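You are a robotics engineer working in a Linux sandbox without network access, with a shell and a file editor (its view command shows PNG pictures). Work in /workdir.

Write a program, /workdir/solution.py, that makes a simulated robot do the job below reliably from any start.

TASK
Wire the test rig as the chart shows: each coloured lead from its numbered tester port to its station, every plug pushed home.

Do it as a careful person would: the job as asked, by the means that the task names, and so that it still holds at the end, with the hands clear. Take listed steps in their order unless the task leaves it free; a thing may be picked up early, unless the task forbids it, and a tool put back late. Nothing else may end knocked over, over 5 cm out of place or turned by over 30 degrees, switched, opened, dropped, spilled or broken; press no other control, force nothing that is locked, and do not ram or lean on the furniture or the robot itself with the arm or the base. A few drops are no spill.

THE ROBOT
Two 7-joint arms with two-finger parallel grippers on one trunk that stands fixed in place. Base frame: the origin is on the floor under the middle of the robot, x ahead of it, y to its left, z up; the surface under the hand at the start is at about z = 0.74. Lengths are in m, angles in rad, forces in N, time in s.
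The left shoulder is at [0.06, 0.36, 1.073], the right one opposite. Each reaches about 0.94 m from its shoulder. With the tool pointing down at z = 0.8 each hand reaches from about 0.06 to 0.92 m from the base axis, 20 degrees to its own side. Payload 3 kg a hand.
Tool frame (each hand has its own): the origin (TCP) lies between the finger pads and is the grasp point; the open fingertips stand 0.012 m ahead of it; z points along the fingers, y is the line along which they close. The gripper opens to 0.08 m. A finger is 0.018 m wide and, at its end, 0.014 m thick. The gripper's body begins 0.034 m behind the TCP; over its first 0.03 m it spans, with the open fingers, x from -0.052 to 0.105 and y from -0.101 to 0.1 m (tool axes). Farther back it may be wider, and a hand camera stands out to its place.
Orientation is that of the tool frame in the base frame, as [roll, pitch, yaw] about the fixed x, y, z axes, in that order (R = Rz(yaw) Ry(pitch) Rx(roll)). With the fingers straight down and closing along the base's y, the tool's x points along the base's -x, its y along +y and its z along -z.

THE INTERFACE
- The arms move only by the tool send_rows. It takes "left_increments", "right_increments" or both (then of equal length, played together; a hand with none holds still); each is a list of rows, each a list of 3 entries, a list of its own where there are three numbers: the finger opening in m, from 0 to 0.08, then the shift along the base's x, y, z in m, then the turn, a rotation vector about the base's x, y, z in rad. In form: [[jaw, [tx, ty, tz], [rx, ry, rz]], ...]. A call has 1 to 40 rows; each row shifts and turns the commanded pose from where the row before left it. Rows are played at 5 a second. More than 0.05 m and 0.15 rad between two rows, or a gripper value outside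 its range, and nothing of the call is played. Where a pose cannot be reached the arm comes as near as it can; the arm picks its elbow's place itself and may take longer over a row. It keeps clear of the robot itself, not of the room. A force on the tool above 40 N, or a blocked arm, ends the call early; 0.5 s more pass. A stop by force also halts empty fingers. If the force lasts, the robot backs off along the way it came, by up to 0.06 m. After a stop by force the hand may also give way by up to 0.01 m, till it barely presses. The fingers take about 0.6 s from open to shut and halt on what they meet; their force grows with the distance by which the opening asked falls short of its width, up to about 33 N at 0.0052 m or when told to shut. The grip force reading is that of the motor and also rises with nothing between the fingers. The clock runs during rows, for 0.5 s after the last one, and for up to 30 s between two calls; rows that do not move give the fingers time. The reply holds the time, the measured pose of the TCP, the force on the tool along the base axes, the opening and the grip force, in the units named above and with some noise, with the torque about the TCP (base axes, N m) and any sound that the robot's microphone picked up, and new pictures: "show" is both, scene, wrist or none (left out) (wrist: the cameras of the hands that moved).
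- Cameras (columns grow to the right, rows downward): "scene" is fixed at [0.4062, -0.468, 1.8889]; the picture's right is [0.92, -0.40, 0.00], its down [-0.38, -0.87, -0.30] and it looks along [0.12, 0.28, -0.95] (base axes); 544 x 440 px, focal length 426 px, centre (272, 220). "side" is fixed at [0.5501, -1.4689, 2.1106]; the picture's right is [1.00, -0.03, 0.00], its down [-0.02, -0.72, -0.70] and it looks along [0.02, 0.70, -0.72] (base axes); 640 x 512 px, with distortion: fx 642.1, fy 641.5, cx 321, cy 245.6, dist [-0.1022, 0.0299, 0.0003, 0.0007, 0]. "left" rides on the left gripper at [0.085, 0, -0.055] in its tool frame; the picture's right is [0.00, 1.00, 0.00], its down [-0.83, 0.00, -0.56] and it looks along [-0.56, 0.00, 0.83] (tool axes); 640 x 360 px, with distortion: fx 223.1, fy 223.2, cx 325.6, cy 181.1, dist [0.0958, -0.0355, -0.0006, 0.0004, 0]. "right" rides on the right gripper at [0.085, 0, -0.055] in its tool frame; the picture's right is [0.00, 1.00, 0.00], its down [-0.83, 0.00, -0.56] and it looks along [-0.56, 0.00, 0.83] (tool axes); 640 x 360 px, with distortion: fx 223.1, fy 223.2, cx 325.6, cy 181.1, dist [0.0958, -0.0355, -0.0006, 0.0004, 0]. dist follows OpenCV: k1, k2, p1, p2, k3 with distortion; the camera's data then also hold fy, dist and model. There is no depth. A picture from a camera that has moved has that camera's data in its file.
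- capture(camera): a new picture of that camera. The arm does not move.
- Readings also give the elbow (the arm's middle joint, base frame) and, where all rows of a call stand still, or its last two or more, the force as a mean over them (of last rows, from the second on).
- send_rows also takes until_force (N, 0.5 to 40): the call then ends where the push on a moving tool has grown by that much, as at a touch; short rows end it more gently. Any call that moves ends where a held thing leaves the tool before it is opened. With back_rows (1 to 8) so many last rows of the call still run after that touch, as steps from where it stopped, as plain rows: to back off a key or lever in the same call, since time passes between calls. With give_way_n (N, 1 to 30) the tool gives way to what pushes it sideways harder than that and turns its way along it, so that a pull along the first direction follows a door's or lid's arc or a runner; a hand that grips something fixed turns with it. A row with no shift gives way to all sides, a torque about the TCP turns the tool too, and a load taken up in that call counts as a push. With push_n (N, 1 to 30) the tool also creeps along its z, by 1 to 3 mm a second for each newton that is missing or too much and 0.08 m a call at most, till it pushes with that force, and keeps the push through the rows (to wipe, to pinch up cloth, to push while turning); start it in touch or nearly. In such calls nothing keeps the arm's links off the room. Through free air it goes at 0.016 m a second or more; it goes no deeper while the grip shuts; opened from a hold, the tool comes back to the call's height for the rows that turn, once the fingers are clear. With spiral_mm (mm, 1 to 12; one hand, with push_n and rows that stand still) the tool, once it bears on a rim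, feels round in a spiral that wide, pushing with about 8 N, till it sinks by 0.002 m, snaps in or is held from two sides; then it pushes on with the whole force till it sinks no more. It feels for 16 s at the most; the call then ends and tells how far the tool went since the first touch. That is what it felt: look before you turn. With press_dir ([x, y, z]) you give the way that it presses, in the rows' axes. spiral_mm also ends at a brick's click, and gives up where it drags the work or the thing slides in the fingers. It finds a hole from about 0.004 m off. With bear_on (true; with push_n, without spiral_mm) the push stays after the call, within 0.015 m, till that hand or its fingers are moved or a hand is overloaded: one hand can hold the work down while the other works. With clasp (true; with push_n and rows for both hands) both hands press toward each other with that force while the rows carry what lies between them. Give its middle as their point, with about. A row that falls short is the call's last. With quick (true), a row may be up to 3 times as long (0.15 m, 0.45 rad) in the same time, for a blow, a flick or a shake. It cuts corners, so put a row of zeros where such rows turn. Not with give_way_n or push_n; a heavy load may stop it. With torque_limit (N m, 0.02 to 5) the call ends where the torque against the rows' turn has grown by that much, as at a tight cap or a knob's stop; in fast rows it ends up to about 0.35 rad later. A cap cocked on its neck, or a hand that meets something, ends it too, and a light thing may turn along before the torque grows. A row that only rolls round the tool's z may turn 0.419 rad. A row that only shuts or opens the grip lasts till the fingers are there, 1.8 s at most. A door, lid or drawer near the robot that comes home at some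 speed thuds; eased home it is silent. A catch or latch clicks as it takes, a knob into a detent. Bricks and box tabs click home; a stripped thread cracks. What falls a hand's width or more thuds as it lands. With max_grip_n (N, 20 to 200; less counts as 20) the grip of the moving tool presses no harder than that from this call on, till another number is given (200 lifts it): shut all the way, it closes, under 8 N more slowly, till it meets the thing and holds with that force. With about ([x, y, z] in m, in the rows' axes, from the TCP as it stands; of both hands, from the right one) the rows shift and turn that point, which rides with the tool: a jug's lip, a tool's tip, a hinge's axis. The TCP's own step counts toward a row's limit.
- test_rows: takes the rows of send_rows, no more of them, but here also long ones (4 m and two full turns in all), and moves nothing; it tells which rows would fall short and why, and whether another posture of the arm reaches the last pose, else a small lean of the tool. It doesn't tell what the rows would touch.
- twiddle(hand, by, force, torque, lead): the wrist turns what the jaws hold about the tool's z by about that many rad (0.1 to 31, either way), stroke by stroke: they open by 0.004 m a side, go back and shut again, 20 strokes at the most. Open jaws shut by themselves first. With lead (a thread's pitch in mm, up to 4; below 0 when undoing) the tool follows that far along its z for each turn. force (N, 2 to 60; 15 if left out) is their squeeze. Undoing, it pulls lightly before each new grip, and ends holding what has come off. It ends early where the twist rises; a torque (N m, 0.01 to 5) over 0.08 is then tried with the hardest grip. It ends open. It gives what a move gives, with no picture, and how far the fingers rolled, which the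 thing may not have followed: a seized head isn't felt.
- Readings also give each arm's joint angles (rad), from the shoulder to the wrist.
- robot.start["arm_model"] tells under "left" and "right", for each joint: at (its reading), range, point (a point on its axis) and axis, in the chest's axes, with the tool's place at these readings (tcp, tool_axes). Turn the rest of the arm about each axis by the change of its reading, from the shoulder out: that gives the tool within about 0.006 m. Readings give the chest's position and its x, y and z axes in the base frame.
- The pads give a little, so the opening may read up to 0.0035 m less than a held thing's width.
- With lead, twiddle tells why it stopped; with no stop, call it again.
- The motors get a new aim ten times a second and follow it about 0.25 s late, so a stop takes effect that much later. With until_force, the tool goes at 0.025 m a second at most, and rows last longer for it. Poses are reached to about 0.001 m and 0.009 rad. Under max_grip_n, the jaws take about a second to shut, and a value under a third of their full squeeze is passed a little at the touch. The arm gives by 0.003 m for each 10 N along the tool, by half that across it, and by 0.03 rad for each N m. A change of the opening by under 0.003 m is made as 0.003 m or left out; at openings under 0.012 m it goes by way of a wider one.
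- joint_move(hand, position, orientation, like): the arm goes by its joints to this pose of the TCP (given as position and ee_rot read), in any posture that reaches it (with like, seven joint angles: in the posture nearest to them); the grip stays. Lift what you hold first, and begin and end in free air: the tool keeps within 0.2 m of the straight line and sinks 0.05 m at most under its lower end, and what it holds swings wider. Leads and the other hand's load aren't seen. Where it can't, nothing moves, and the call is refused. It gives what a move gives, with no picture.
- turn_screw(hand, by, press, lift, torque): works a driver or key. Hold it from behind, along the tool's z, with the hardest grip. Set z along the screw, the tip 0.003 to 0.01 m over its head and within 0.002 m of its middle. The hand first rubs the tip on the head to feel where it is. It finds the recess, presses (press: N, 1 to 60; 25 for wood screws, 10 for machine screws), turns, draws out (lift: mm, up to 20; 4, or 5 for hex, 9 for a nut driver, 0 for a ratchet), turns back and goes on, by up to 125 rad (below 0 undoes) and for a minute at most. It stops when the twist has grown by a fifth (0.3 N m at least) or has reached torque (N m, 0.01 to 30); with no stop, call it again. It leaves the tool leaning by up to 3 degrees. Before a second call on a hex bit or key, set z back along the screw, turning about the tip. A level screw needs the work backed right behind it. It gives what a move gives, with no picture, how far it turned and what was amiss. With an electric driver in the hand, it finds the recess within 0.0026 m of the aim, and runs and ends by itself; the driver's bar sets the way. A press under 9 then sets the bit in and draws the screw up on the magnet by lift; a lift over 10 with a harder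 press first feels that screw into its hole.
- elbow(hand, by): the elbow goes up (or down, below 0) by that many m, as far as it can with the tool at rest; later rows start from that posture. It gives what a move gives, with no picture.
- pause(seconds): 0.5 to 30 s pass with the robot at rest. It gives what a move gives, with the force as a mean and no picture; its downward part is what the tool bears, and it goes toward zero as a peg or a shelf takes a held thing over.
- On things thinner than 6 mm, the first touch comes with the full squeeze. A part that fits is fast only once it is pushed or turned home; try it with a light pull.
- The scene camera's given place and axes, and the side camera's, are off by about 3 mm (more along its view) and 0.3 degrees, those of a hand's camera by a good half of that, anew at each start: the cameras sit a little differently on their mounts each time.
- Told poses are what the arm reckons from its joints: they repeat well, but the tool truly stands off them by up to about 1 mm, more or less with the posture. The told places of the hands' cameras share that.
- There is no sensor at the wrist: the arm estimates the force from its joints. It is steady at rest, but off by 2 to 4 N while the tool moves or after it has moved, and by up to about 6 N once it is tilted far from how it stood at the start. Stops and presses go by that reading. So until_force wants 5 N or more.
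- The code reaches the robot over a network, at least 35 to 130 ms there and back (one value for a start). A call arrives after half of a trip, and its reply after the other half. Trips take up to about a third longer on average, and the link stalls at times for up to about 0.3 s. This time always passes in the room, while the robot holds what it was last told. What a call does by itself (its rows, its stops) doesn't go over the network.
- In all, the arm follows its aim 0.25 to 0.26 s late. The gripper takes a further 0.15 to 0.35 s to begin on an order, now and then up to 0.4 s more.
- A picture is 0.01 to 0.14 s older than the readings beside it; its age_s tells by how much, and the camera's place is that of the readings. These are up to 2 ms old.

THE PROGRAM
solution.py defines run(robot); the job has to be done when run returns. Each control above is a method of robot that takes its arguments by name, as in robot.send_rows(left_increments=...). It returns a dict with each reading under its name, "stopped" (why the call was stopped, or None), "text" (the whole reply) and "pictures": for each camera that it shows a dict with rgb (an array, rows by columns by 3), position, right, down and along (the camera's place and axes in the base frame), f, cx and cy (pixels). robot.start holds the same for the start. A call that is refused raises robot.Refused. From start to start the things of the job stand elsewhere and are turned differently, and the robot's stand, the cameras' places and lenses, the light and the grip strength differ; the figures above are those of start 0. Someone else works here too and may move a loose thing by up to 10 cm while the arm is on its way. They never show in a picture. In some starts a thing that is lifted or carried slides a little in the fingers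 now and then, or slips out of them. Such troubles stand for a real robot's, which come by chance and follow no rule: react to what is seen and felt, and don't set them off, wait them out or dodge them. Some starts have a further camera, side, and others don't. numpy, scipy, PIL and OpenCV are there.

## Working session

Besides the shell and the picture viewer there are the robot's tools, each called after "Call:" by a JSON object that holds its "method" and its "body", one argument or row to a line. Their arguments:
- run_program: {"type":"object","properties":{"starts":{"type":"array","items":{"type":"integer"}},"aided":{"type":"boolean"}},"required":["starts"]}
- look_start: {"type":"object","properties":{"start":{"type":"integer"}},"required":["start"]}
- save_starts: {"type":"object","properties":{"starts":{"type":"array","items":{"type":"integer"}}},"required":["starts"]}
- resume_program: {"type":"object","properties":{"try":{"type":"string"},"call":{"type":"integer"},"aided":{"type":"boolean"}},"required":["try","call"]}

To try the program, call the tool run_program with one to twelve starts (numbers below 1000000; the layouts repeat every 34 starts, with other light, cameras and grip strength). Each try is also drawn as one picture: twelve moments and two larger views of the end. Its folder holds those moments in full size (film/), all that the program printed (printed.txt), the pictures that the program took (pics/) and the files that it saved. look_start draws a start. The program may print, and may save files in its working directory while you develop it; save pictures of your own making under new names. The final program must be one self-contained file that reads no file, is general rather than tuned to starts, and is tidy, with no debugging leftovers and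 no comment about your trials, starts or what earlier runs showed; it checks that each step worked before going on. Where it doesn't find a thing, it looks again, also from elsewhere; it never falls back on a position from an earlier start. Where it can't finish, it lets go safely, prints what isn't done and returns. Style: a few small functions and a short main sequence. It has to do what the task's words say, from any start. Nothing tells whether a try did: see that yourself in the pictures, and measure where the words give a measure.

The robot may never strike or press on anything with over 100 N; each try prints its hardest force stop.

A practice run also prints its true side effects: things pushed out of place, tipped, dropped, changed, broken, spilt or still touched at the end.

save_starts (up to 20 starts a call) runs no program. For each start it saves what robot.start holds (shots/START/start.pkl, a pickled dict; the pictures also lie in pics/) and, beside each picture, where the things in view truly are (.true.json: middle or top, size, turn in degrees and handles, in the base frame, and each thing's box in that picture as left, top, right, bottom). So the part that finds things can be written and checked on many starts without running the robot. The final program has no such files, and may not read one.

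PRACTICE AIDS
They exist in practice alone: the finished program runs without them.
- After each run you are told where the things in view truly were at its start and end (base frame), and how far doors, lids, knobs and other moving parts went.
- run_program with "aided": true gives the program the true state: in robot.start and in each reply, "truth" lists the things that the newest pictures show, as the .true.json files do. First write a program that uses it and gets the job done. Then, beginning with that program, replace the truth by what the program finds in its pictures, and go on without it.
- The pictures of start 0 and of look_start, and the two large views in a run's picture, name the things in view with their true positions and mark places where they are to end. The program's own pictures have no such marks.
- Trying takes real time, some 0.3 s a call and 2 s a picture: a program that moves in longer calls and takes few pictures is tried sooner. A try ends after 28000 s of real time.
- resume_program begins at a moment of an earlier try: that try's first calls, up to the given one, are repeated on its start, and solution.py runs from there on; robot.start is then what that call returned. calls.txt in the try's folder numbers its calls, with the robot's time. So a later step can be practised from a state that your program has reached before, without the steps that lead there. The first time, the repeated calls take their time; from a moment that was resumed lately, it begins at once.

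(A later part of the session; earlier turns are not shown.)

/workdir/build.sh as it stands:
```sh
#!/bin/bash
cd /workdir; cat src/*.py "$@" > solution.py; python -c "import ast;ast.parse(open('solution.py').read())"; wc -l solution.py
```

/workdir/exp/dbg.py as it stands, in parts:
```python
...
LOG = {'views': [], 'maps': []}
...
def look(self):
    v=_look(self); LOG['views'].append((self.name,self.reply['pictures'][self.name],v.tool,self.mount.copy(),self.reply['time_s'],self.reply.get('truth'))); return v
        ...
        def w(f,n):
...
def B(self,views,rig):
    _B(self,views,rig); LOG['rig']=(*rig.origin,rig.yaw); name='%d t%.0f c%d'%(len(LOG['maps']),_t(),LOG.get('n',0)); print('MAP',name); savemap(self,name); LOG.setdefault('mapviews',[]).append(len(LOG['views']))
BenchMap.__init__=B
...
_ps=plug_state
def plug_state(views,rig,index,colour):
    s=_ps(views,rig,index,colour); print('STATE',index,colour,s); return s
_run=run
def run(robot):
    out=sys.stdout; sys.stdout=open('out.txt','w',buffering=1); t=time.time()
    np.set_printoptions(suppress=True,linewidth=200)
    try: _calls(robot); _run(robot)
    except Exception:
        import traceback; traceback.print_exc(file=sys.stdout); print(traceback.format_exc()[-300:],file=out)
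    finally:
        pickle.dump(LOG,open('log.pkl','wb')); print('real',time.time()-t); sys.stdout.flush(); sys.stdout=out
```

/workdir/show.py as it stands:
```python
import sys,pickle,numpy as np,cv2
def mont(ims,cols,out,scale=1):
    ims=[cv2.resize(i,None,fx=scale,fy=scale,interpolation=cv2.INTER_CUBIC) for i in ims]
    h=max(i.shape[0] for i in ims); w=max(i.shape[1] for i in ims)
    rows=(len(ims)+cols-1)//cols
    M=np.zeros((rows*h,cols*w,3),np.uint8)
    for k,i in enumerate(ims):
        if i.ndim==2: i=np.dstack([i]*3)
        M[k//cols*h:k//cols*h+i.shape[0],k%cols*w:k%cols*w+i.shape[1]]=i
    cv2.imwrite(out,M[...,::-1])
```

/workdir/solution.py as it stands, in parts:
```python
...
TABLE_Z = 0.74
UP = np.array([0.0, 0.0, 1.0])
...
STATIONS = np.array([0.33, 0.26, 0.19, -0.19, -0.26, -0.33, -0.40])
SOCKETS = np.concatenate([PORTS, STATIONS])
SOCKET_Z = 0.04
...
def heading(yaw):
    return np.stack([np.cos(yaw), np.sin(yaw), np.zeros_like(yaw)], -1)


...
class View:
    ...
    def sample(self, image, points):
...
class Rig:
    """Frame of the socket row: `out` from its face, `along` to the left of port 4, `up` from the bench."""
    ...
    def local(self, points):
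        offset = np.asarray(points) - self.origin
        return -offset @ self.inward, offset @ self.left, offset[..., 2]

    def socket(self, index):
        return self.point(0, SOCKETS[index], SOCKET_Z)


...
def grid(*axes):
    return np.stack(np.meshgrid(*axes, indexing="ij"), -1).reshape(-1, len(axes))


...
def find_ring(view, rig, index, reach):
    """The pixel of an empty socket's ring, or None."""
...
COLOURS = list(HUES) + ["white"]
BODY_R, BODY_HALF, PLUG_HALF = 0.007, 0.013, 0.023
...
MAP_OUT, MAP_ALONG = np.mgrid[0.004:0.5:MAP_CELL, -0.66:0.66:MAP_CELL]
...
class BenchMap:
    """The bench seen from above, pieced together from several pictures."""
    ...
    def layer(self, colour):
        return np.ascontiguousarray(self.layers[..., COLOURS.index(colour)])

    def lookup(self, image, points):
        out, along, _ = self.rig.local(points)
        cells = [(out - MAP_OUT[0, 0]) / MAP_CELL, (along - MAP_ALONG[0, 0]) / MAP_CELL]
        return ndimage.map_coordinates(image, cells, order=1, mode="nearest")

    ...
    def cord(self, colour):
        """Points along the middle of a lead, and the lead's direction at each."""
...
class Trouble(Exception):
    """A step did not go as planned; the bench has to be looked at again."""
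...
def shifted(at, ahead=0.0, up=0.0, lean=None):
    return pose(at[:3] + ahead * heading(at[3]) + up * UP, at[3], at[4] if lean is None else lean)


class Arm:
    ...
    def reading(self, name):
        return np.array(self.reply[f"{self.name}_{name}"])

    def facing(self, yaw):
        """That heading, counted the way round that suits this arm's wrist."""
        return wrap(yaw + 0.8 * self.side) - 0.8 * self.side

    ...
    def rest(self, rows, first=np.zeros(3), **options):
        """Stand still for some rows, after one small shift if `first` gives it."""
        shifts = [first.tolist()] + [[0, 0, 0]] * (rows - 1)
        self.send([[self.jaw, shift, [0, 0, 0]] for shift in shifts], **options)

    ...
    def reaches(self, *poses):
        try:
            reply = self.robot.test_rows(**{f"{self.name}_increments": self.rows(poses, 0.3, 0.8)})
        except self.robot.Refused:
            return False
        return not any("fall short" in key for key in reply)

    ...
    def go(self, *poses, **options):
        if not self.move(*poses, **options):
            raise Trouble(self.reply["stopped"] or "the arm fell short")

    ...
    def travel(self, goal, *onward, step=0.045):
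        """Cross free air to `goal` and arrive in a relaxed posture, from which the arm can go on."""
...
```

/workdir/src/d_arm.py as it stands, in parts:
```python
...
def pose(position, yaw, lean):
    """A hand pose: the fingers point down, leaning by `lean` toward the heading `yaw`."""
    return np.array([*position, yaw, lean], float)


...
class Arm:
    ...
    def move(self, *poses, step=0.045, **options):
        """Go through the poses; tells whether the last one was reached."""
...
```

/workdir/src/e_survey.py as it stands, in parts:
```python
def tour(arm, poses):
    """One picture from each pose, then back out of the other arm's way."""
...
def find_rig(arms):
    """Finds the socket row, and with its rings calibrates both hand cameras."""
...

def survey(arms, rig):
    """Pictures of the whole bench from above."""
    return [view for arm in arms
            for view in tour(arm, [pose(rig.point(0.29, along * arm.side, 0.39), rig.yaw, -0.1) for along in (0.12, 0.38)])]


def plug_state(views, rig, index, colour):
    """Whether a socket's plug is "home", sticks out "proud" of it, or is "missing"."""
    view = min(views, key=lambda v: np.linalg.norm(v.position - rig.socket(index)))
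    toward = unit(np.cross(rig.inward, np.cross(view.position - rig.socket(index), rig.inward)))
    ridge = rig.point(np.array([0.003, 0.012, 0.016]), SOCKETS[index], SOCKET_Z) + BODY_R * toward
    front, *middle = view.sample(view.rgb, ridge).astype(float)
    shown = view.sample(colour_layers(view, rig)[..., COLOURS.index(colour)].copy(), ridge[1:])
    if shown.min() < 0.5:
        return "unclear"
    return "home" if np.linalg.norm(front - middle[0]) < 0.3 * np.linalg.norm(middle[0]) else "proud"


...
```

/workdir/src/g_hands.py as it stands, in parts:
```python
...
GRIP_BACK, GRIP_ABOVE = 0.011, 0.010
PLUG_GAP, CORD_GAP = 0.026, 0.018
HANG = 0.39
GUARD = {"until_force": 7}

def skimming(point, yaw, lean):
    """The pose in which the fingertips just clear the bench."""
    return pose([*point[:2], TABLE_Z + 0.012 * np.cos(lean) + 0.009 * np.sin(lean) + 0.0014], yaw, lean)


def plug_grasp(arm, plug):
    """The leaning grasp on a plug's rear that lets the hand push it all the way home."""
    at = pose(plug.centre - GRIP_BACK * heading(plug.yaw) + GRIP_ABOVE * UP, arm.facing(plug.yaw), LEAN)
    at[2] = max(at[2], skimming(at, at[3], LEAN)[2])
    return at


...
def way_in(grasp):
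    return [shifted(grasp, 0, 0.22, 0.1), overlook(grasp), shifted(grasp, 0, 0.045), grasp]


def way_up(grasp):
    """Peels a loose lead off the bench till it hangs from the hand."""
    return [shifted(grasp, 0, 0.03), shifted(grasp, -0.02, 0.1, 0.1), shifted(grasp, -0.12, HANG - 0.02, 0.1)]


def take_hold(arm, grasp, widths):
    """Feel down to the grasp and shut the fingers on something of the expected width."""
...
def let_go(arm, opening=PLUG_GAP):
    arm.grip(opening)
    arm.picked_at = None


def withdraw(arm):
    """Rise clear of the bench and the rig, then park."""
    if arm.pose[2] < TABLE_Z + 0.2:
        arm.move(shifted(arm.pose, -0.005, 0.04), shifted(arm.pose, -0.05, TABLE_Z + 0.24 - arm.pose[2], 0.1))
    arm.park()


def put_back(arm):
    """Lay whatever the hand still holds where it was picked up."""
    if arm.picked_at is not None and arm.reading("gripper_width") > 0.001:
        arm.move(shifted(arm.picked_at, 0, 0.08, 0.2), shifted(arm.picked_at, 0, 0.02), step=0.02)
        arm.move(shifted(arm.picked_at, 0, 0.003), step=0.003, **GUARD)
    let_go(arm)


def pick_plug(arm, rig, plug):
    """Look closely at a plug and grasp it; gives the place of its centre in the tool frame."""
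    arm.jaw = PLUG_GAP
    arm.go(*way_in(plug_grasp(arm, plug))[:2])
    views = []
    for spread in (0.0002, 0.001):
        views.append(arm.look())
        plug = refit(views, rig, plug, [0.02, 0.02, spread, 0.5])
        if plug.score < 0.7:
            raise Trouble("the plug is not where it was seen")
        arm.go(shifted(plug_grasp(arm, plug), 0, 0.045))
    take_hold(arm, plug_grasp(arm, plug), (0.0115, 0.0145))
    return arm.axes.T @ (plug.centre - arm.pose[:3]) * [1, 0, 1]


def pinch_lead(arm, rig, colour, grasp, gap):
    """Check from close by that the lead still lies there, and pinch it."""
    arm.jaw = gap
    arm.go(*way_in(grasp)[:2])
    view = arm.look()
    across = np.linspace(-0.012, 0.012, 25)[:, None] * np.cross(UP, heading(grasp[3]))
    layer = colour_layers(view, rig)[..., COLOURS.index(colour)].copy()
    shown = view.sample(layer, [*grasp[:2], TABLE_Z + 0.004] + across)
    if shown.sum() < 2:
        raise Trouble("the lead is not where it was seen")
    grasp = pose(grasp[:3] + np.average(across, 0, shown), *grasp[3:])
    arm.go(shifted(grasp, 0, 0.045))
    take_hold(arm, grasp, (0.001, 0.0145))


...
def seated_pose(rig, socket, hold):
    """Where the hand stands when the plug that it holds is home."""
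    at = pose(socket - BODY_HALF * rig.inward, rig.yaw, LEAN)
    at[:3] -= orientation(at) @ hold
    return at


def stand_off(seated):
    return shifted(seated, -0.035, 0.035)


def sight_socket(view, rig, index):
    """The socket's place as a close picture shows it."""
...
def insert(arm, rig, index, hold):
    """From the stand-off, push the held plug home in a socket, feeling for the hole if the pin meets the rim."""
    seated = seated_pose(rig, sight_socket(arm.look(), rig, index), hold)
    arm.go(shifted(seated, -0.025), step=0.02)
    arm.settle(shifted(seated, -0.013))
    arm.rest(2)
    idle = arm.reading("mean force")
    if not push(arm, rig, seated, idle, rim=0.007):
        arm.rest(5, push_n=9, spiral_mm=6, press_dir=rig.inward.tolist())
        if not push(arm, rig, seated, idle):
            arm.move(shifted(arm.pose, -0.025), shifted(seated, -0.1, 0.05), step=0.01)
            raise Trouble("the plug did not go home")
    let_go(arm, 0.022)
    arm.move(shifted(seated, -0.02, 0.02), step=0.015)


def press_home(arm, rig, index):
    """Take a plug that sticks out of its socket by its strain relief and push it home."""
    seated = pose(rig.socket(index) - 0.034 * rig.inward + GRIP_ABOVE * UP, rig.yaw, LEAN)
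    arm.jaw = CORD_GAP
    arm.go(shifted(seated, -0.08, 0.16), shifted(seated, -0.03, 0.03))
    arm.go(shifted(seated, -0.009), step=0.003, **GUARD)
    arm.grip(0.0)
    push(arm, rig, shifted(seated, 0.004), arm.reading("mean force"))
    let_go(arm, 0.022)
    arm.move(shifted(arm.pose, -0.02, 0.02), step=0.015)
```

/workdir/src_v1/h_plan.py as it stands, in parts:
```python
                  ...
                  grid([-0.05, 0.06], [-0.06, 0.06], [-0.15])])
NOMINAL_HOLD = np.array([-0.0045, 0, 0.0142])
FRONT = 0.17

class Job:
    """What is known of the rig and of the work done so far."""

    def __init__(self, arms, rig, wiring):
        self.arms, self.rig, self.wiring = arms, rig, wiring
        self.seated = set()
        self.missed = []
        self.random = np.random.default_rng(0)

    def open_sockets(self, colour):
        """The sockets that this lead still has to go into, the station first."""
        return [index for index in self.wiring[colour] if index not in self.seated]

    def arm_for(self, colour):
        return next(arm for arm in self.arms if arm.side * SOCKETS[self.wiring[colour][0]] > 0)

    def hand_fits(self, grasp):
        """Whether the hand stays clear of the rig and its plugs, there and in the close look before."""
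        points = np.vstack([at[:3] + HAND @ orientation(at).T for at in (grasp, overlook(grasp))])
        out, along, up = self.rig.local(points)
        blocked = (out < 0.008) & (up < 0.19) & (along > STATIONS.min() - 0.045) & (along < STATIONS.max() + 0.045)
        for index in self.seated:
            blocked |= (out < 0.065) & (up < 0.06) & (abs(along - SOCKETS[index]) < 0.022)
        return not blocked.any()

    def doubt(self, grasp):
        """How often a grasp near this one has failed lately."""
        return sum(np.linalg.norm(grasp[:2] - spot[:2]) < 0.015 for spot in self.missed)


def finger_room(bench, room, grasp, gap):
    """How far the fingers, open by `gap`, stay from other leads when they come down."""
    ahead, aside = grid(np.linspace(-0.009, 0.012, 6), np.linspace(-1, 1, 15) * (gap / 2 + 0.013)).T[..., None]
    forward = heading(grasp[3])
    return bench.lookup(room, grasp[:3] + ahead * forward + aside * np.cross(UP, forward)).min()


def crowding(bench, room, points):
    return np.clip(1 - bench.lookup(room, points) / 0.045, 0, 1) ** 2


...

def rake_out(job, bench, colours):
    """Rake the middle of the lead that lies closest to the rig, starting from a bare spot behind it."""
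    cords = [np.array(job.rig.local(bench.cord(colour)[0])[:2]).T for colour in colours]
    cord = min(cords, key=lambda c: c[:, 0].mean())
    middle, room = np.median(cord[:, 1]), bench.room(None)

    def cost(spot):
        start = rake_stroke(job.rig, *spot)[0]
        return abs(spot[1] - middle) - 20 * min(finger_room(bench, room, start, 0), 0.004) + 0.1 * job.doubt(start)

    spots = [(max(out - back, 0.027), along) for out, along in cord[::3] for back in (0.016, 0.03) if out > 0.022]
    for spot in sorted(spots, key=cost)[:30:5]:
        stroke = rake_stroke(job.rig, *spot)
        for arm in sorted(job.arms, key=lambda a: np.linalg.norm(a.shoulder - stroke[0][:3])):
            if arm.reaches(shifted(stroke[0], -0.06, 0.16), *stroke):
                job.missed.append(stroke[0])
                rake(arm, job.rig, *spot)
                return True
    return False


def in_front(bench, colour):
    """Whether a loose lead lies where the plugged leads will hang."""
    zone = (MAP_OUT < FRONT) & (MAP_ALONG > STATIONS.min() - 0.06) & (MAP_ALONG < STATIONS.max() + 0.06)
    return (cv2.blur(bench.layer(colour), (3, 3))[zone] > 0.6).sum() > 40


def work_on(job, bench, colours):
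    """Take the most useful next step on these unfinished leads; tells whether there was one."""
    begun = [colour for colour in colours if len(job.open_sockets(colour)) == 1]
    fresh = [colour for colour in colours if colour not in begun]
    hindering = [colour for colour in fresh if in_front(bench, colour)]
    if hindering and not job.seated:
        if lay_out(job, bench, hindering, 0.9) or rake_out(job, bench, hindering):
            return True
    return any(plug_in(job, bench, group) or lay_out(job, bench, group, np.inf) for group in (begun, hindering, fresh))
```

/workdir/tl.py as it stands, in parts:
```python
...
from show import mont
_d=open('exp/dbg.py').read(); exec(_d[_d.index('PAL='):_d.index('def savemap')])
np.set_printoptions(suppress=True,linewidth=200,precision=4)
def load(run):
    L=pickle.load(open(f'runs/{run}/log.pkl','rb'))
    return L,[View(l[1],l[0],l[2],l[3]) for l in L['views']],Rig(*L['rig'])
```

```bash
cd /workdir; cat > exp/swing.py <<'E'


def run(robot):
    arm = Arm(robot, "left"); arm.jaw = 0.0
    ims = []
    def snap():
        r = robot.capture(camera="side"); ims.append((r['time_s'], np.asarray(r['pictures']['side']['rgb'])))
    for _ in range(3): snap()
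    arm.move(pose([0.343, 0.38, 1.118], -1.572, 0), step=0.03)
    for _ in range(12): snap()
    for _ in range(3):
        robot.pause(seconds=1.0)
        for _ in range(3): snap()
    import pickle; pickle.dump(ims, open('ims.pkl', 'wb')); print([t for t, _ in ims])
E
./build.sh exp/swing.py
```

```text
1024 solution.py
```

Call:
{"method": "resume_program", "body": {
  "try": "013_start0",
  "call": 106
}}

```text
start 0: the program crashed; ended at 179 s after 1 calls; force stops 0; side effects: blue lead a is still touched; picture: runs/014_start0/film.png
truly, at the start (base frame, m): red lead middle [0.471, -0.27, 0.743]; red plug middle [0.481, -0.078, 0.747], turned 3.0 degrees; red plug middle [0.46, -0.461, 0.747], turned 171.0 degrees; white lead middle [0.53, -0.406, 0.743]; white plug middle [0.56, -0.217, 0.747], turned -5.0 degrees; white plug middle [0.499, -0.596, 0.747], turned 162.0 degrees; blue lead middle [0.589, 0.14, 0.743]; blue plug middle [0.586, 0.332, 0.747], turned 8.0 degrees; blue plug middle [0.591, -0.052, 0.747], turned 169.0 degrees; green lead middle [0.62, -0.454, 0.743]; green plug middle [0.626, -0.262, 0.747], turned 2.0 degrees; green plug middle [0.613, -0.645, 0.747], turned 170.0 degrees; orange lead middle [0.639, -0.35, 0.743]; orange plug middle [0.646, -0.159, 0.747], turned 1.0 degrees; orange plug middle [0.63, -0.542, 0.747], turned 170.0 degrees; yellow lead middle [0.502, 0.008, 0.743]
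truly, at the end (base frame, m): red lead middle [0.471, -0.27, 0.743]; red plug middle [0.481, -0.078, 0.747], turned 2.0 degrees; red plug middle [0.46, -0.461, 0.747], turned 96.0 degrees; white lead middle [0.431, -0.251, 0.744]; white plug middle [0.473, -0.438, 0.747], turned 31.0 degrees; white plug middle [0.402, -0.063, 0.749], turned 95.0 degrees; blue lead middle [0.595, 0.173, 0.959]; blue plug middle [0.586, 0.212, 1.118], turned 88.0 degrees; blue plug middle [0.605, 0.205, 0.771], turned -80.0 degrees; green lead middle [0.62, -0.454, 0.743]; green plug middle [0.626, -0.262, 0.747], turned 2.0 degrees; green plug middle [0.613, -0.645, 0.747], turned 170.0 degrees; orange lead middle [0.639, -0.35, 0.743]; orange plug middle [0.646, -0.159, 0.747], turned 1.0 degrees; orange plug middle [0.63, -0.542, 0.747], turned 170.0 degrees; yellow lead middle [0.502, 0.008, 0.743]
Traceback (most recent call last):
  File "solution.py", line 1018, in run
    for _ in range(3): snap()
                       ~~~~^^
  File "solution.py", line 1017, in snap
    r = robot.capture(camera="side"); ims.append((r['time_s'], np.asarray(r['pictures']['side']['rgb'])))
                                                  ~^^^^^^^^^^
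KeyError: 'time_s'
```

```bash
cd /workdir; sed -i "s/r\['time_s'\]/r.get('time_s',0)/" exp/swing.py; ./build.sh exp/swing.py
```

```text
1024 solution.py
```

Call:
{"method": "resume_program", "body": {
  "try": "013_start0",
  "call": 106
}}

```text
start 0: the program ran to its end; ended at 193 s after 28 calls; force stops 0; side effects: blue lead a is still touched; picture: runs/015_start0/film.png
truly, at the start (base frame, m): red lead middle [0.471, -0.27, 0.743]; red plug middle [0.481, -0.078, 0.747], turned 3.0 degrees; red plug middle [0.46, -0.461, 0.747], turned 171.0 degrees; white lead middle [0.53, -0.406, 0.743]; white plug middle [0.56, -0.217, 0.747], turned -5.0 degrees; white plug middle [0.499, -0.596, 0.747], turned 162.0 degrees; blue lead middle [0.589, 0.14, 0.743]; blue plug middle [0.586, 0.332, 0.747], turned 8.0 degrees; blue plug middle [0.591, -0.052, 0.747], turned 169.0 degrees; green lead middle [0.62, -0.454, 0.743]; green plug middle [0.626, -0.262, 0.747], turned 2.0 degrees; green plug middle [0.613, -0.645, 0.747], turned 170.0 degrees; orange lead middle [0.639, -0.35, 0.743]; orange plug middle [0.646, -0.159, 0.747], turned 1.0 degrees; orange plug middle [0.63, -0.542, 0.747], turned 170.0 degrees; yellow lead middle [0.502, 0.008, 0.743]
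truly, at the end (base frame, m): red lead middle [0.471, -0.27, 0.743]; red plug middle [0.481, -0.078, 0.747], turned 2.0 degrees; red plug middle [0.46, -0.461, 0.747], turned 96.0 degrees; white lead middle [0.431, -0.251, 0.744]; white plug middle [0.473, -0.438, 0.747], turned 31.0 degrees; white plug middle [0.402, -0.063, 0.749], turned 95.0 degrees; blue lead middle [0.338, 0.443, 0.957]; blue plug middle [0.343, 0.379, 1.112], turned -97.0 degrees; blue plug middle [0.334, 0.452, 0.766], turned 102.0 degrees; green lead middle [0.62, -0.454, 0.743]; green plug middle [0.626, -0.262, 0.747], turned 2.0 degrees; green plug middle [0.613, -0.645, 0.747], turned 170.0 degrees; orange lead middle [0.639, -0.35, 0.743]; orange plug middle [0.646, -0.159, 0.747], turned 1.0 degrees; orange plug middle [0.63, -0.542, 0.747], turned 170.0 degrees; yellow lead middle [0.502, 0.008, 0.743]
[0, 0, 0, 0, 0, 0, 0, 0, 0, 0, 0, 0, 0, 0, 0, 0, 0, 0, 0, 0, 0, 0, 0, 0]
```

```bash
cd /workdir; cat runs/015_start0/calls.txt | tail -29 | tr '\n' ';'; python - <<'E'
import pickle
from show import mont
I=pickle.load(open('runs/015_start0/ims.pkl','rb'))
mont([i[0:220,170:370] for t,i in I],8,'v/a.png',1)
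E
```

```text
106 178.4 s send_rows;107 178.5 s capture;108 178.7 s capture;109 178.8 s capture;110 184.8 s send_rows;111 185.0 s capture;112 185.1 s capture;113 185.3 s capture;114 185.4 s capture;115 185.5 s capture;116 185.7 s capture;117 185.8 s capture;118 185.9 s capture;119 186.1 s capture;120 186.2 s capture;121 186.4 s capture;122 186.5 s capture;123 188.1 s pause;124 188.2 s capture;125 188.4 s capture;126 188.5 s capture;127 190.2 s pause;128 190.3 s capture;129 190.4 s capture;130 190.5 s capture;131 192.2 s pause;132 192.3 s capture;133 192.4 s capture;134 192.6 s capture;
```

View /workdir/v/a.png

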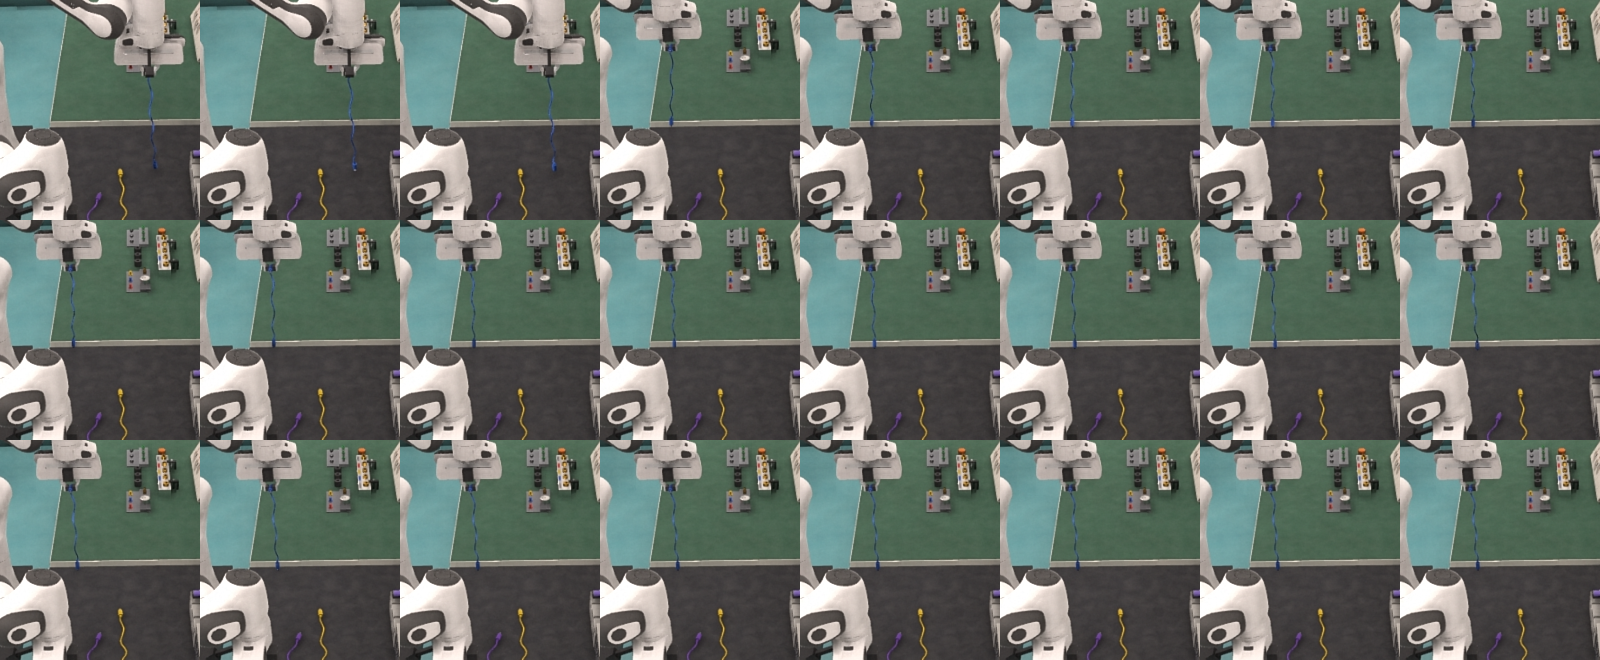

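```bash
cd /workdir; python - <<'E'
def sub(f,a,b):
    s=open(f).read(); assert s.count(a)==1,(f,a,s.count(a)); open(f,'w').write(s.replace(a,b))
G='src/g_hands.py'
sub(G,'HANG = 0.39\nGUARD = {"until_force": 7}','SOCKET_GAP = 0.022\nHANG, TOUCH_DOWN = 0.41, 0.375\nGUARD, LIFT_GUARD = {"until_force": 8}, {"until_force": 12}\nNOMINAL_HOLD = np.array([-0.0045, 0, 0.0142])')
sub(G,'''    return [shifted(grasp, 0, 0.03), shifted(grasp, -0.02, 0.1, 0.1), shifted(grasp, -0.12, HANG - 0.02, 0.1)]
''','''    top = shifted(grasp, -0.12, TABLE_Z + HANG - grasp[2], 0.1)
    return [shifted(grasp, 0, 0.03), shifted(grasp, -0.02, 0.1, 0.1), top]


def way_down(hang, end):
    """An arc that keeps a hanging lead stretched, so that it lies down straight behind the hand."""
    start = shifted(hang, 0, TOUCH_DOWN - HANG)
    return [start + (end - start) * share ** np.array([1, 1, 1.8, 1, 1]) for share in np.linspace(0, 1, 6)]


def lower_lead(arm, hang, end):
    arm.travel(hang, end, step=0.03)
    arm.rest(6)
    arm.go(*way_down(hang, end), step=0.025)
''')
sub(G,'''    seated = seated_pose(rig, sight_socket(arm.look(), rig, index), hold)
''','''    seated = seated_pose(rig, sight_socket(arm.look(), rig, index), hold)
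    if arm.reading("gripper_width") < PLUG_WIDTHS[0]:
        raise Trouble("the plug has slipped")
''')
sub(G,'take_hold(arm, plug_grasp(arm, plug), (0.0115, 0.0145))','take_hold(arm, plug_grasp(arm, plug), PLUG_WIDTHS)')
sub(G,'take_hold(arm, grasp, (0.001, 0.0145))','take_hold(arm, grasp, LEAD_WIDTHS)')
sub(G,'SOCKET_GAP = 0.022\n','PLUG_WIDTHS, LEAD_WIDTHS = (0.0115, 0.0145), (0.001, 0.0145)\n')
sub(G,'PLUG_GAP, CORD_GAP = 0.026, 0.018','PLUG_GAP, SOCKET_GAP, CORD_GAP = 0.026, 0.022, 0.018')
s=open(G).read().replace('let_go(arm, 0.022)','let_go(arm, SOCKET_GAP)')
s=s.replace('''def press_home(arm''','''def pull_plug(arm, rig, index):
    """Take a seated plug by the grasp that put it in, and draw it out."""
    seated = seated_pose(rig, rig.socket(index), NOMINAL_HOLD)
    arm.jaw = SOCKET_GAP
    arm.go(shifted(seated, -0.08, 0.16), shifted(seated, 0, 0.045))
    take_hold(arm, seated, PLUG_WIDTHS)
    arm.picked_at = skimming(rig.point(0.24, SOCKETS[index]), rig.yaw, 0)
    arm.go(shifted(seated, -0.03), step=0.002)


def press_home(arm''')
open(G,'w').write(s)

H='src/h_plan.py'
s=open(H).read()
head=s[:s.index('NOMINAL_HOLD')]
job=s[s.index('class Job'):s.index('def crowding')]
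job=job.replace('        self.missed = []\n','        self.missed = []\n        self.laid = dict.fromkeys(wiring, 0)\n')
rake=s[s.index('def rake_out'):s.index('def in_front')]
rake=rake.replace('''    cord = min(cords, key=lambda c: c[:, 0].mean())''','''    cord = min(cords, key=lambda c: c[:, 0].mean())''')
open(H,'w').write(head+'''FRONT = (MAP_OUT < 0.17) & (MAP_ALONG > STATIONS.min() - 0.06) & (MAP_ALONG < STATIONS.max() + 0.06)
LANDING = np.hypot((MAP_OUT - 0.26) / 0.08, (MAP_ALONG + 0.02) / 0.14) < 1


'''+job+'''def lies_in(bench, colour, zone):
    return (cv2.blur(bench.layer(colour), (3, 3))[zone] > 0.6).sum() > 40


def landing(job, bench, colour):
    """Where to hang a lead so that its free plug lands in the open on the way to the station; and the room there."""
    rig, arm, station = job.rig, job.arm_for(colour), job.rig.socket(job.wiring[colour][0])
    slants = np.radians(np.arange(24, 57, 4))
    ways = -heading(rig.yaw + arm.side * slants)
    room = bench.lookup(bench.room(colour), station + np.array([0.34, 0.36, 0.38])[:, None, None] * ways).min(0)
    tops = station + 0.33 * ways + (HANG - SOCKET_Z) * UP
    merit = np.minimum(room, 0.05) - 0.03 * abs(slants - 0.7) - (np.linalg.norm(tops - arm.shoulder, axis=1) > 0.73)
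    best = np.argmax(merit + 0.005 * job.random.random(len(slants)))
    return pose(tops[best], rig.yaw + arm.side * slants[best], 0.2), room[best]


def plug_options(job, bench, colours):
    """The loose plugs of these leads that leave room for the hand, with the grasp, the handiest first."""
    options = []
    for colour in colours:
        arm, room = job.arm_for(colour), bench.room(colour)
        for plug in bench.plugs[colour]:
            grasp = plug_grasp(arm, plug)
            camera = shifted(grasp, -0.103)[:2]
            hemmed = any(np.linalg.norm(p.centre[:2] - camera) < 0.035 for ps in bench.plugs.values() for p in ps)
            spare = finger_room(bench, room, grasp, PLUG_GAP)
            if spare > 0.0005 and not hemmed and job.hand_fits(grasp) and job.doubt(grasp) < 2:
                cost = job.rig.local(plug.centre)[0] - 20 * min(spare, 0.006) + job.doubt(grasp)
                options.append((cost + 0.02 * abs(grasp[3] + arm.side), plug, grasp))
    return [option[1:] for option in sorted(options, key=lambda option: option[0])]


def plug_in(job, bench, colours, room_wanted=0.0):
    """Put one loose plug of these leads into its socket, if one can be grasped; tells whether it was tried."""
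    for plug, grasp in plug_options(job, bench, colours):
        arm, (index, *other) = job.arm_for(plug.colour), job.open_sockets(plug.colour)
        hang, room = landing(job, bench, plug.colour)
        arrival = stand_off(seated_pose(job.rig, job.rig.socket(index), NOMINAL_HOLD))
        swing = [shifted(grasp, 0, 0.03), shifted(grasp, -0.04, 0.09, 0.15), shifted(arrival, -0.06, 0.03, 0.15), arrival]
        if room >= room_wanted and arm.reaches(*way_in(grasp), *(way_up(grasp) if other else swing)):
            job.missed.append(grasp)
            hold = pick_plug(arm, job.rig, plug)
            if other:
                arm.go(*way_up(arm.pose), step=0.03)
                lower_lead(arm, hang, arrival)
            else:
                arm.go(*swing, step=0.025)
            insert(arm, job.rig, index, hold)
            job.seated.add(index)
            return True
    return False


def best_lanes(job, bench, colour, arm):
    """Strokes (hang, end) along which the arm can lay a lead in the open, within reach of the arm that plugs it."""
    rig, own = job.rig, arm is job.arm_for(colour)
    way = arm.side if own else -arm.side
    lanes = grid(np.arange(0.22, 0.405, 0.01), np.arange(-0.06, 0.2, 0.04) if own else np.arange(-0.26, -0.13, 0.04))
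    spots = np.array([-0.06, -0.04, -0.02, 0, 0.06, 0.12, 0.18, 0.24, 0.3, 0.32, 0.34, 0.36])
    points = rig.point(lanes[:, :1], way * (lanes[:, 1:] + spots))
    crowding = np.clip(1 - bench.lookup(bench.room(colour), points) / 0.045, 0, 1) ** 2
    cost = (crowding + 0.5 * bench.lookup(LANDING.astype(float), points)).mean(1)
    cost += 2 * np.maximum(abs(lanes[:, 0] - 0.31) - 0.05, 0) + 0.03 * job.random.random(len(lanes))
    yaw = rig.yaw + way * np.pi / 2
    return [(pose(rig.point(out, way * start, HANG), yaw, 0), pose(rig.point(out, way * (start + 0.34), 0.026), yaw, 0))
            for out, start in lanes[np.argsort(cost)[:6]]]


def carry_to_lane(job, bench, colour, arm):
    """Lift the held lead, feeling for snags among the plugged ones, and lay it in the open."""
    job.laid[colour] += 1
    arm.go(*way_up(arm.pose), step=0.03, **(LIFT_GUARD if job.seated else {}))
    lanes = best_lanes(job, bench, colour, arm)
    lower_lead(arm, *next((lane for lane in lanes if arm.reaches(*lane)), lanes[0]))
    let_go(arm)


def pinches(job, bench, colour):
    """Places to pinch a lead as (cost, colour, point, yaw, gap); free ones at or near a plug cost least."""
    plugs, room = bench.plugs[colour], bench.room(colour)
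    spots = [(plug.centre, plug.yaw, PLUG_GAP, 0.0) for plug in plugs]
    points, yaws = bench.cord(colour)
    for point, yaw in zip(points[::4], yaws[::4]):
        plug = min(plugs, key=lambda p: np.linalg.norm(p.centre - point), default=None)
        way = plug.centre - point if plug else 0.15 * job.rig.inward
        if np.linalg.norm(way) > 0.035:
            spots.append((point, yaw + np.pi * (way @ heading(yaw) < 0), CORD_GAP, np.linalg.norm(way)))
    for point, yaw, gap, distance in spots:
        grasp = skimming(point, yaw, 0)
        if job.hand_fits(grasp):
            spare = finger_room(bench, room, grasp, gap)
            cost = 3 * distance - 40 * min(spare, 0.006) + 2 * (spare < 0.0005) + (distance > 0.1) + job.doubt(grasp)
            yield cost + 0.2 * job.laid[colour], colour, point, yaw, gap


def lay_out(job, bench, colours, limit=np.inf):
    """Pinch one of these leads and lay it in the open, if that costs less than `limit`; tells whether it was tried."""
    tested = []
    for cost, colour, point, yaw, gap in sorted((p for c in colours for p in pinches(job, bench, c)), key=lambda p: p[0]):
        if cost > limit or len(tested) > 10 or any(np.linalg.norm(point - spot) < 0.02 for spot in tested):
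            continue
        tested.append(point)
        for arm in sorted(job.arms, key=lambda a: a is not job.arm_for(colour)):
            grasp = skimming(point, arm.facing(yaw), 0)
            if np.linalg.norm(point - arm.shoulder) < 0.86 and arm.reaches(*way_in(grasp), *way_up(grasp)):
                job.missed.append(grasp)
                pinch_lead(arm, job.rig, colour, grasp, gap)
                carry_to_lane(job, bench, colour, arm)
                return True
    return False


def start_over(job, bench, colour):
    """Unplug a lead whose free plug cannot be grasped, and lay it in the open again."""
    arm, (index,) = job.arm_for(colour), job.seated.intersection(job.wiring[colour])
    pull_plug(arm, job.rig, index)
    job.seated.remove(index)
    carry_to_lane(job, bench, colour, arm)
    return True


'''+rake+'''def work_on(job, bench, colours):
    """Take the most useful next step on these unfinished leads; tells whether there was one."""
    begun = [colour for colour in colours if len(job.open_sockets(colour)) == 1]
    if begun:
        return plug_in(job, bench, begun) or start_over(job, bench, begun[0])
    in_front, in_landing = ([c for c in colours if job.laid[c] < 3 and lies_in(bench, c, zone)] for zone in (FRONT, LANDING))
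    if in_front and not job.seated and (lay_out(job, bench, in_front, 0.9) or rake_out(job, bench, in_front)):
        return True
    return (plug_in(job, bench, in_front, 0.03) or lay_out(job, bench, in_front)
            or plug_in(job, bench, colours, 0.03) or lay_out(job, bench, in_landing, 0.9)
            or plug_in(job, bench, colours) or lay_out(job, bench, colours))
''')

E='src/e_survey.py'
s=open(E).read(); s=s[:s.index('def plug_state')]+'''def plug_state(arm, rig, index):
    """Whether a socket's plug is "home", sticks out "proud" of it, or is "missing"."""
    view, = tour(arm, [pose(rig.point(0.065, SOCKETS[index], 0.165), rig.yaw, -0.05)])
    if find_ring(view, rig, index, 0.003) is not None:
        return "missing"
    ridge = rig.point([0.003, 0.012], SOCKETS[index], SOCKET_Z + BODY_R)
    front, middle = view.sample(view.rgb, ridge).astype(float)
    return "home" if np.linalg.norm(front - middle) < 0.3 * np.linalg.norm(middle) else "proud"
'''
open(E,'w').write(s)

open('src/z_main.py','w').write('''

STEPS = 80


def attempt(job, action, *arguments):
    """Run one step; whatever comes of it, end with empty hands and parked arms."""
    try:
        done = action(*arguments)
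        job.missed = job.missed[-1:]
    except (Trouble, job.arms[0].robot.Refused) as trouble:
        print(f"Trying anew: {trouble}")
        done = True
        for arm in job.arms:
            put_back(arm)
    for arm in job.arms:
        if np.linalg.norm(arm.pose - arm.home) > 0.05:
            withdraw(arm)
    return done


def check_plugs(job):
    """Look at every plug that should be in, and press home any that stick out; gives the leads still amiss."""
    amiss = []
    for colour, sockets in job.wiring.items():
        arm = job.arm_for(colour)
        for index in job.seated.intersection(sockets):
            state = plug_state(arm, job.rig, index)
            if state == "proud":
                attempt(job, press_home, arm, job.rig, index)
                state = plug_state(arm, job.rig, index)
            if state == "missing":
                job.seated.remove(index)
            elif state == "proud":
                amiss.append(colour)
    return amiss


def wire(job):
    """Look, take one step, look again, till every lead is in; gives the leads that are not."""
    stuck = 0
    for _ in range(STEPS):
        if not job.unfinished():
            amiss = check_plugs(job)
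            if not job.unfinished():
                return amiss
        bench = BenchMap(survey(job.arms, job.rig, 0.04 * stuck), job.rig)
        stuck = 0 if attempt(job, work_on, job, bench, job.unfinished()) else stuck + 1
        if stuck > 2:
            break
    return job.unfinished()


def run(robot):
    arms = [Arm(robot, "left"), Arm(robot, "right")]
    try:
        rig = find_rig(arms)
        wiring = read_chart(arms, rig)
    except Trouble as trouble:
        print(f"Not done, no lead is wired: {trouble}")
        return
    amiss = wire(Job(arms, rig, wiring))
    print(f"Not done: the leads {', '.join(amiss)}" if amiss else "All leads are wired as the chart shows.")
''')
sub(H,'''    def arm_for(self''','''    def unfinished(self):
        return [colour for colour in self.wiring if self.open_sockets(colour)]

    def arm_for(self''')
sub(E,'''def survey(arms, rig):
    """Pictures of the whole bench from above."""
    return [view for arm in arms
            for view in tour(arm, [pose(rig.point(0.29, along * arm.side, 0.39), rig.yaw, -0.1) for along in (0.12, 0.38)])]''','''def survey(arms, rig, shift):
    """Pictures of the whole bench from above; `shift` moves the viewpoints outward and toward the rig."""
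    return [view for arm in arms for view in tour(
        arm, [pose(rig.point(0.29 - shift, (along + shift) * arm.side, 0.39), rig.yaw, -0.1) for along in (0.12, 0.38)])]''')

D='exp/dbg.py'
sub(D,'''def plug_state(views,rig,index,colour):
    s=_ps(views,rig,index,colour); print('STATE',index,colour,s); return s
''','''def plug_state(arm,rig,index):
    s=_ps(arm,rig,index); print('STATE',index,s); LOG.setdefault('states',[]).append((len(LOG['views'])-1,index,s)); return s
_rc=read_chart
def read_chart(arms,rig):
    LOG['rig']=(*rig.origin,rig.yaw); LOG['chart']=len(LOG['views']); w=_rc(arms,rig); print('CHART',{c:(int(a),int(b)) for c,(a,b) in w.items()},len(LOG['views'])-LOG['chart']); return w
_ll=lower_lead
def lower_lead(arm,hang,end):
    rig=Rig(*LOG['rig']); print('LOWER',np.round(rig.local(hang[:3])[:2],3),np.round(rig.local(end[:3])[:2],3)); _ll(arm,hang,end)
_pp=pull_plug
def pull_plug(arm,rig,index): print('PULL',arm.name,index); _pp(arm,rig,index)
''')
sub(D,"print('MAP',name); savemap","print('MAP',name,'|',' '.join('%s(%.2f,%.2f)'%(c[0],*rig.local(p.centre)[:2]) for c in COLOURS for p in self.plugs[c])); savemap")
sub(D,"print('real',time.time()-t); sys.stdout.flush(); sys.stdout=out","print('real',time.time()-t); sys.stdout.flush(); sys.stdout=out; print(open('out.txt').read().split('\\n')[-3][:100])")
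E
./build.sh exp/dbg.py; python -m pyflakes solution.py 2>/dev/null | head; cat > sm.py <<'E'
import sys,glob,re
for d in sorted(glob.glob('runs/'+sys.argv[1]),key=lambda d:int(d.split('start')[1])):
    try: T=open(d+'/out.txt').read().split('\n')
    except Exception: continue
    n=lambda p:sum(bool(re.search(p,l)) for l in T)
    print(d[5:],'maps',n('^MAP'),'pinch',n('^PINCH'),'rake',n('^RAKE'),'pick',n('^PICK'),'pull',n('^PULL'),'spiral',n('SPIRAL'),'joint',n('JOINT'),'short',n('SHORT'),'thud',n('thud'),'home',n('^STATE.*home'),'notHome',n('^STATE.*(proud|missing)'),'|',T[-3][:40],T[-2][:9])
    for l in T:
        if re.search('^Trying|^STATE.*(proud|missing)',l) or (l.startswith('CHART') and not l.endswith("{'red': (8, 0), 'white': (7, 1), 'blue': (9, 2), 'green': (11, 3), 'orange': (10, 4), 'yellow': (12, 5), 'purple': (13, 6)} 3")): print('     ',l[:130])
E
```

```text
1137 solution.py
```

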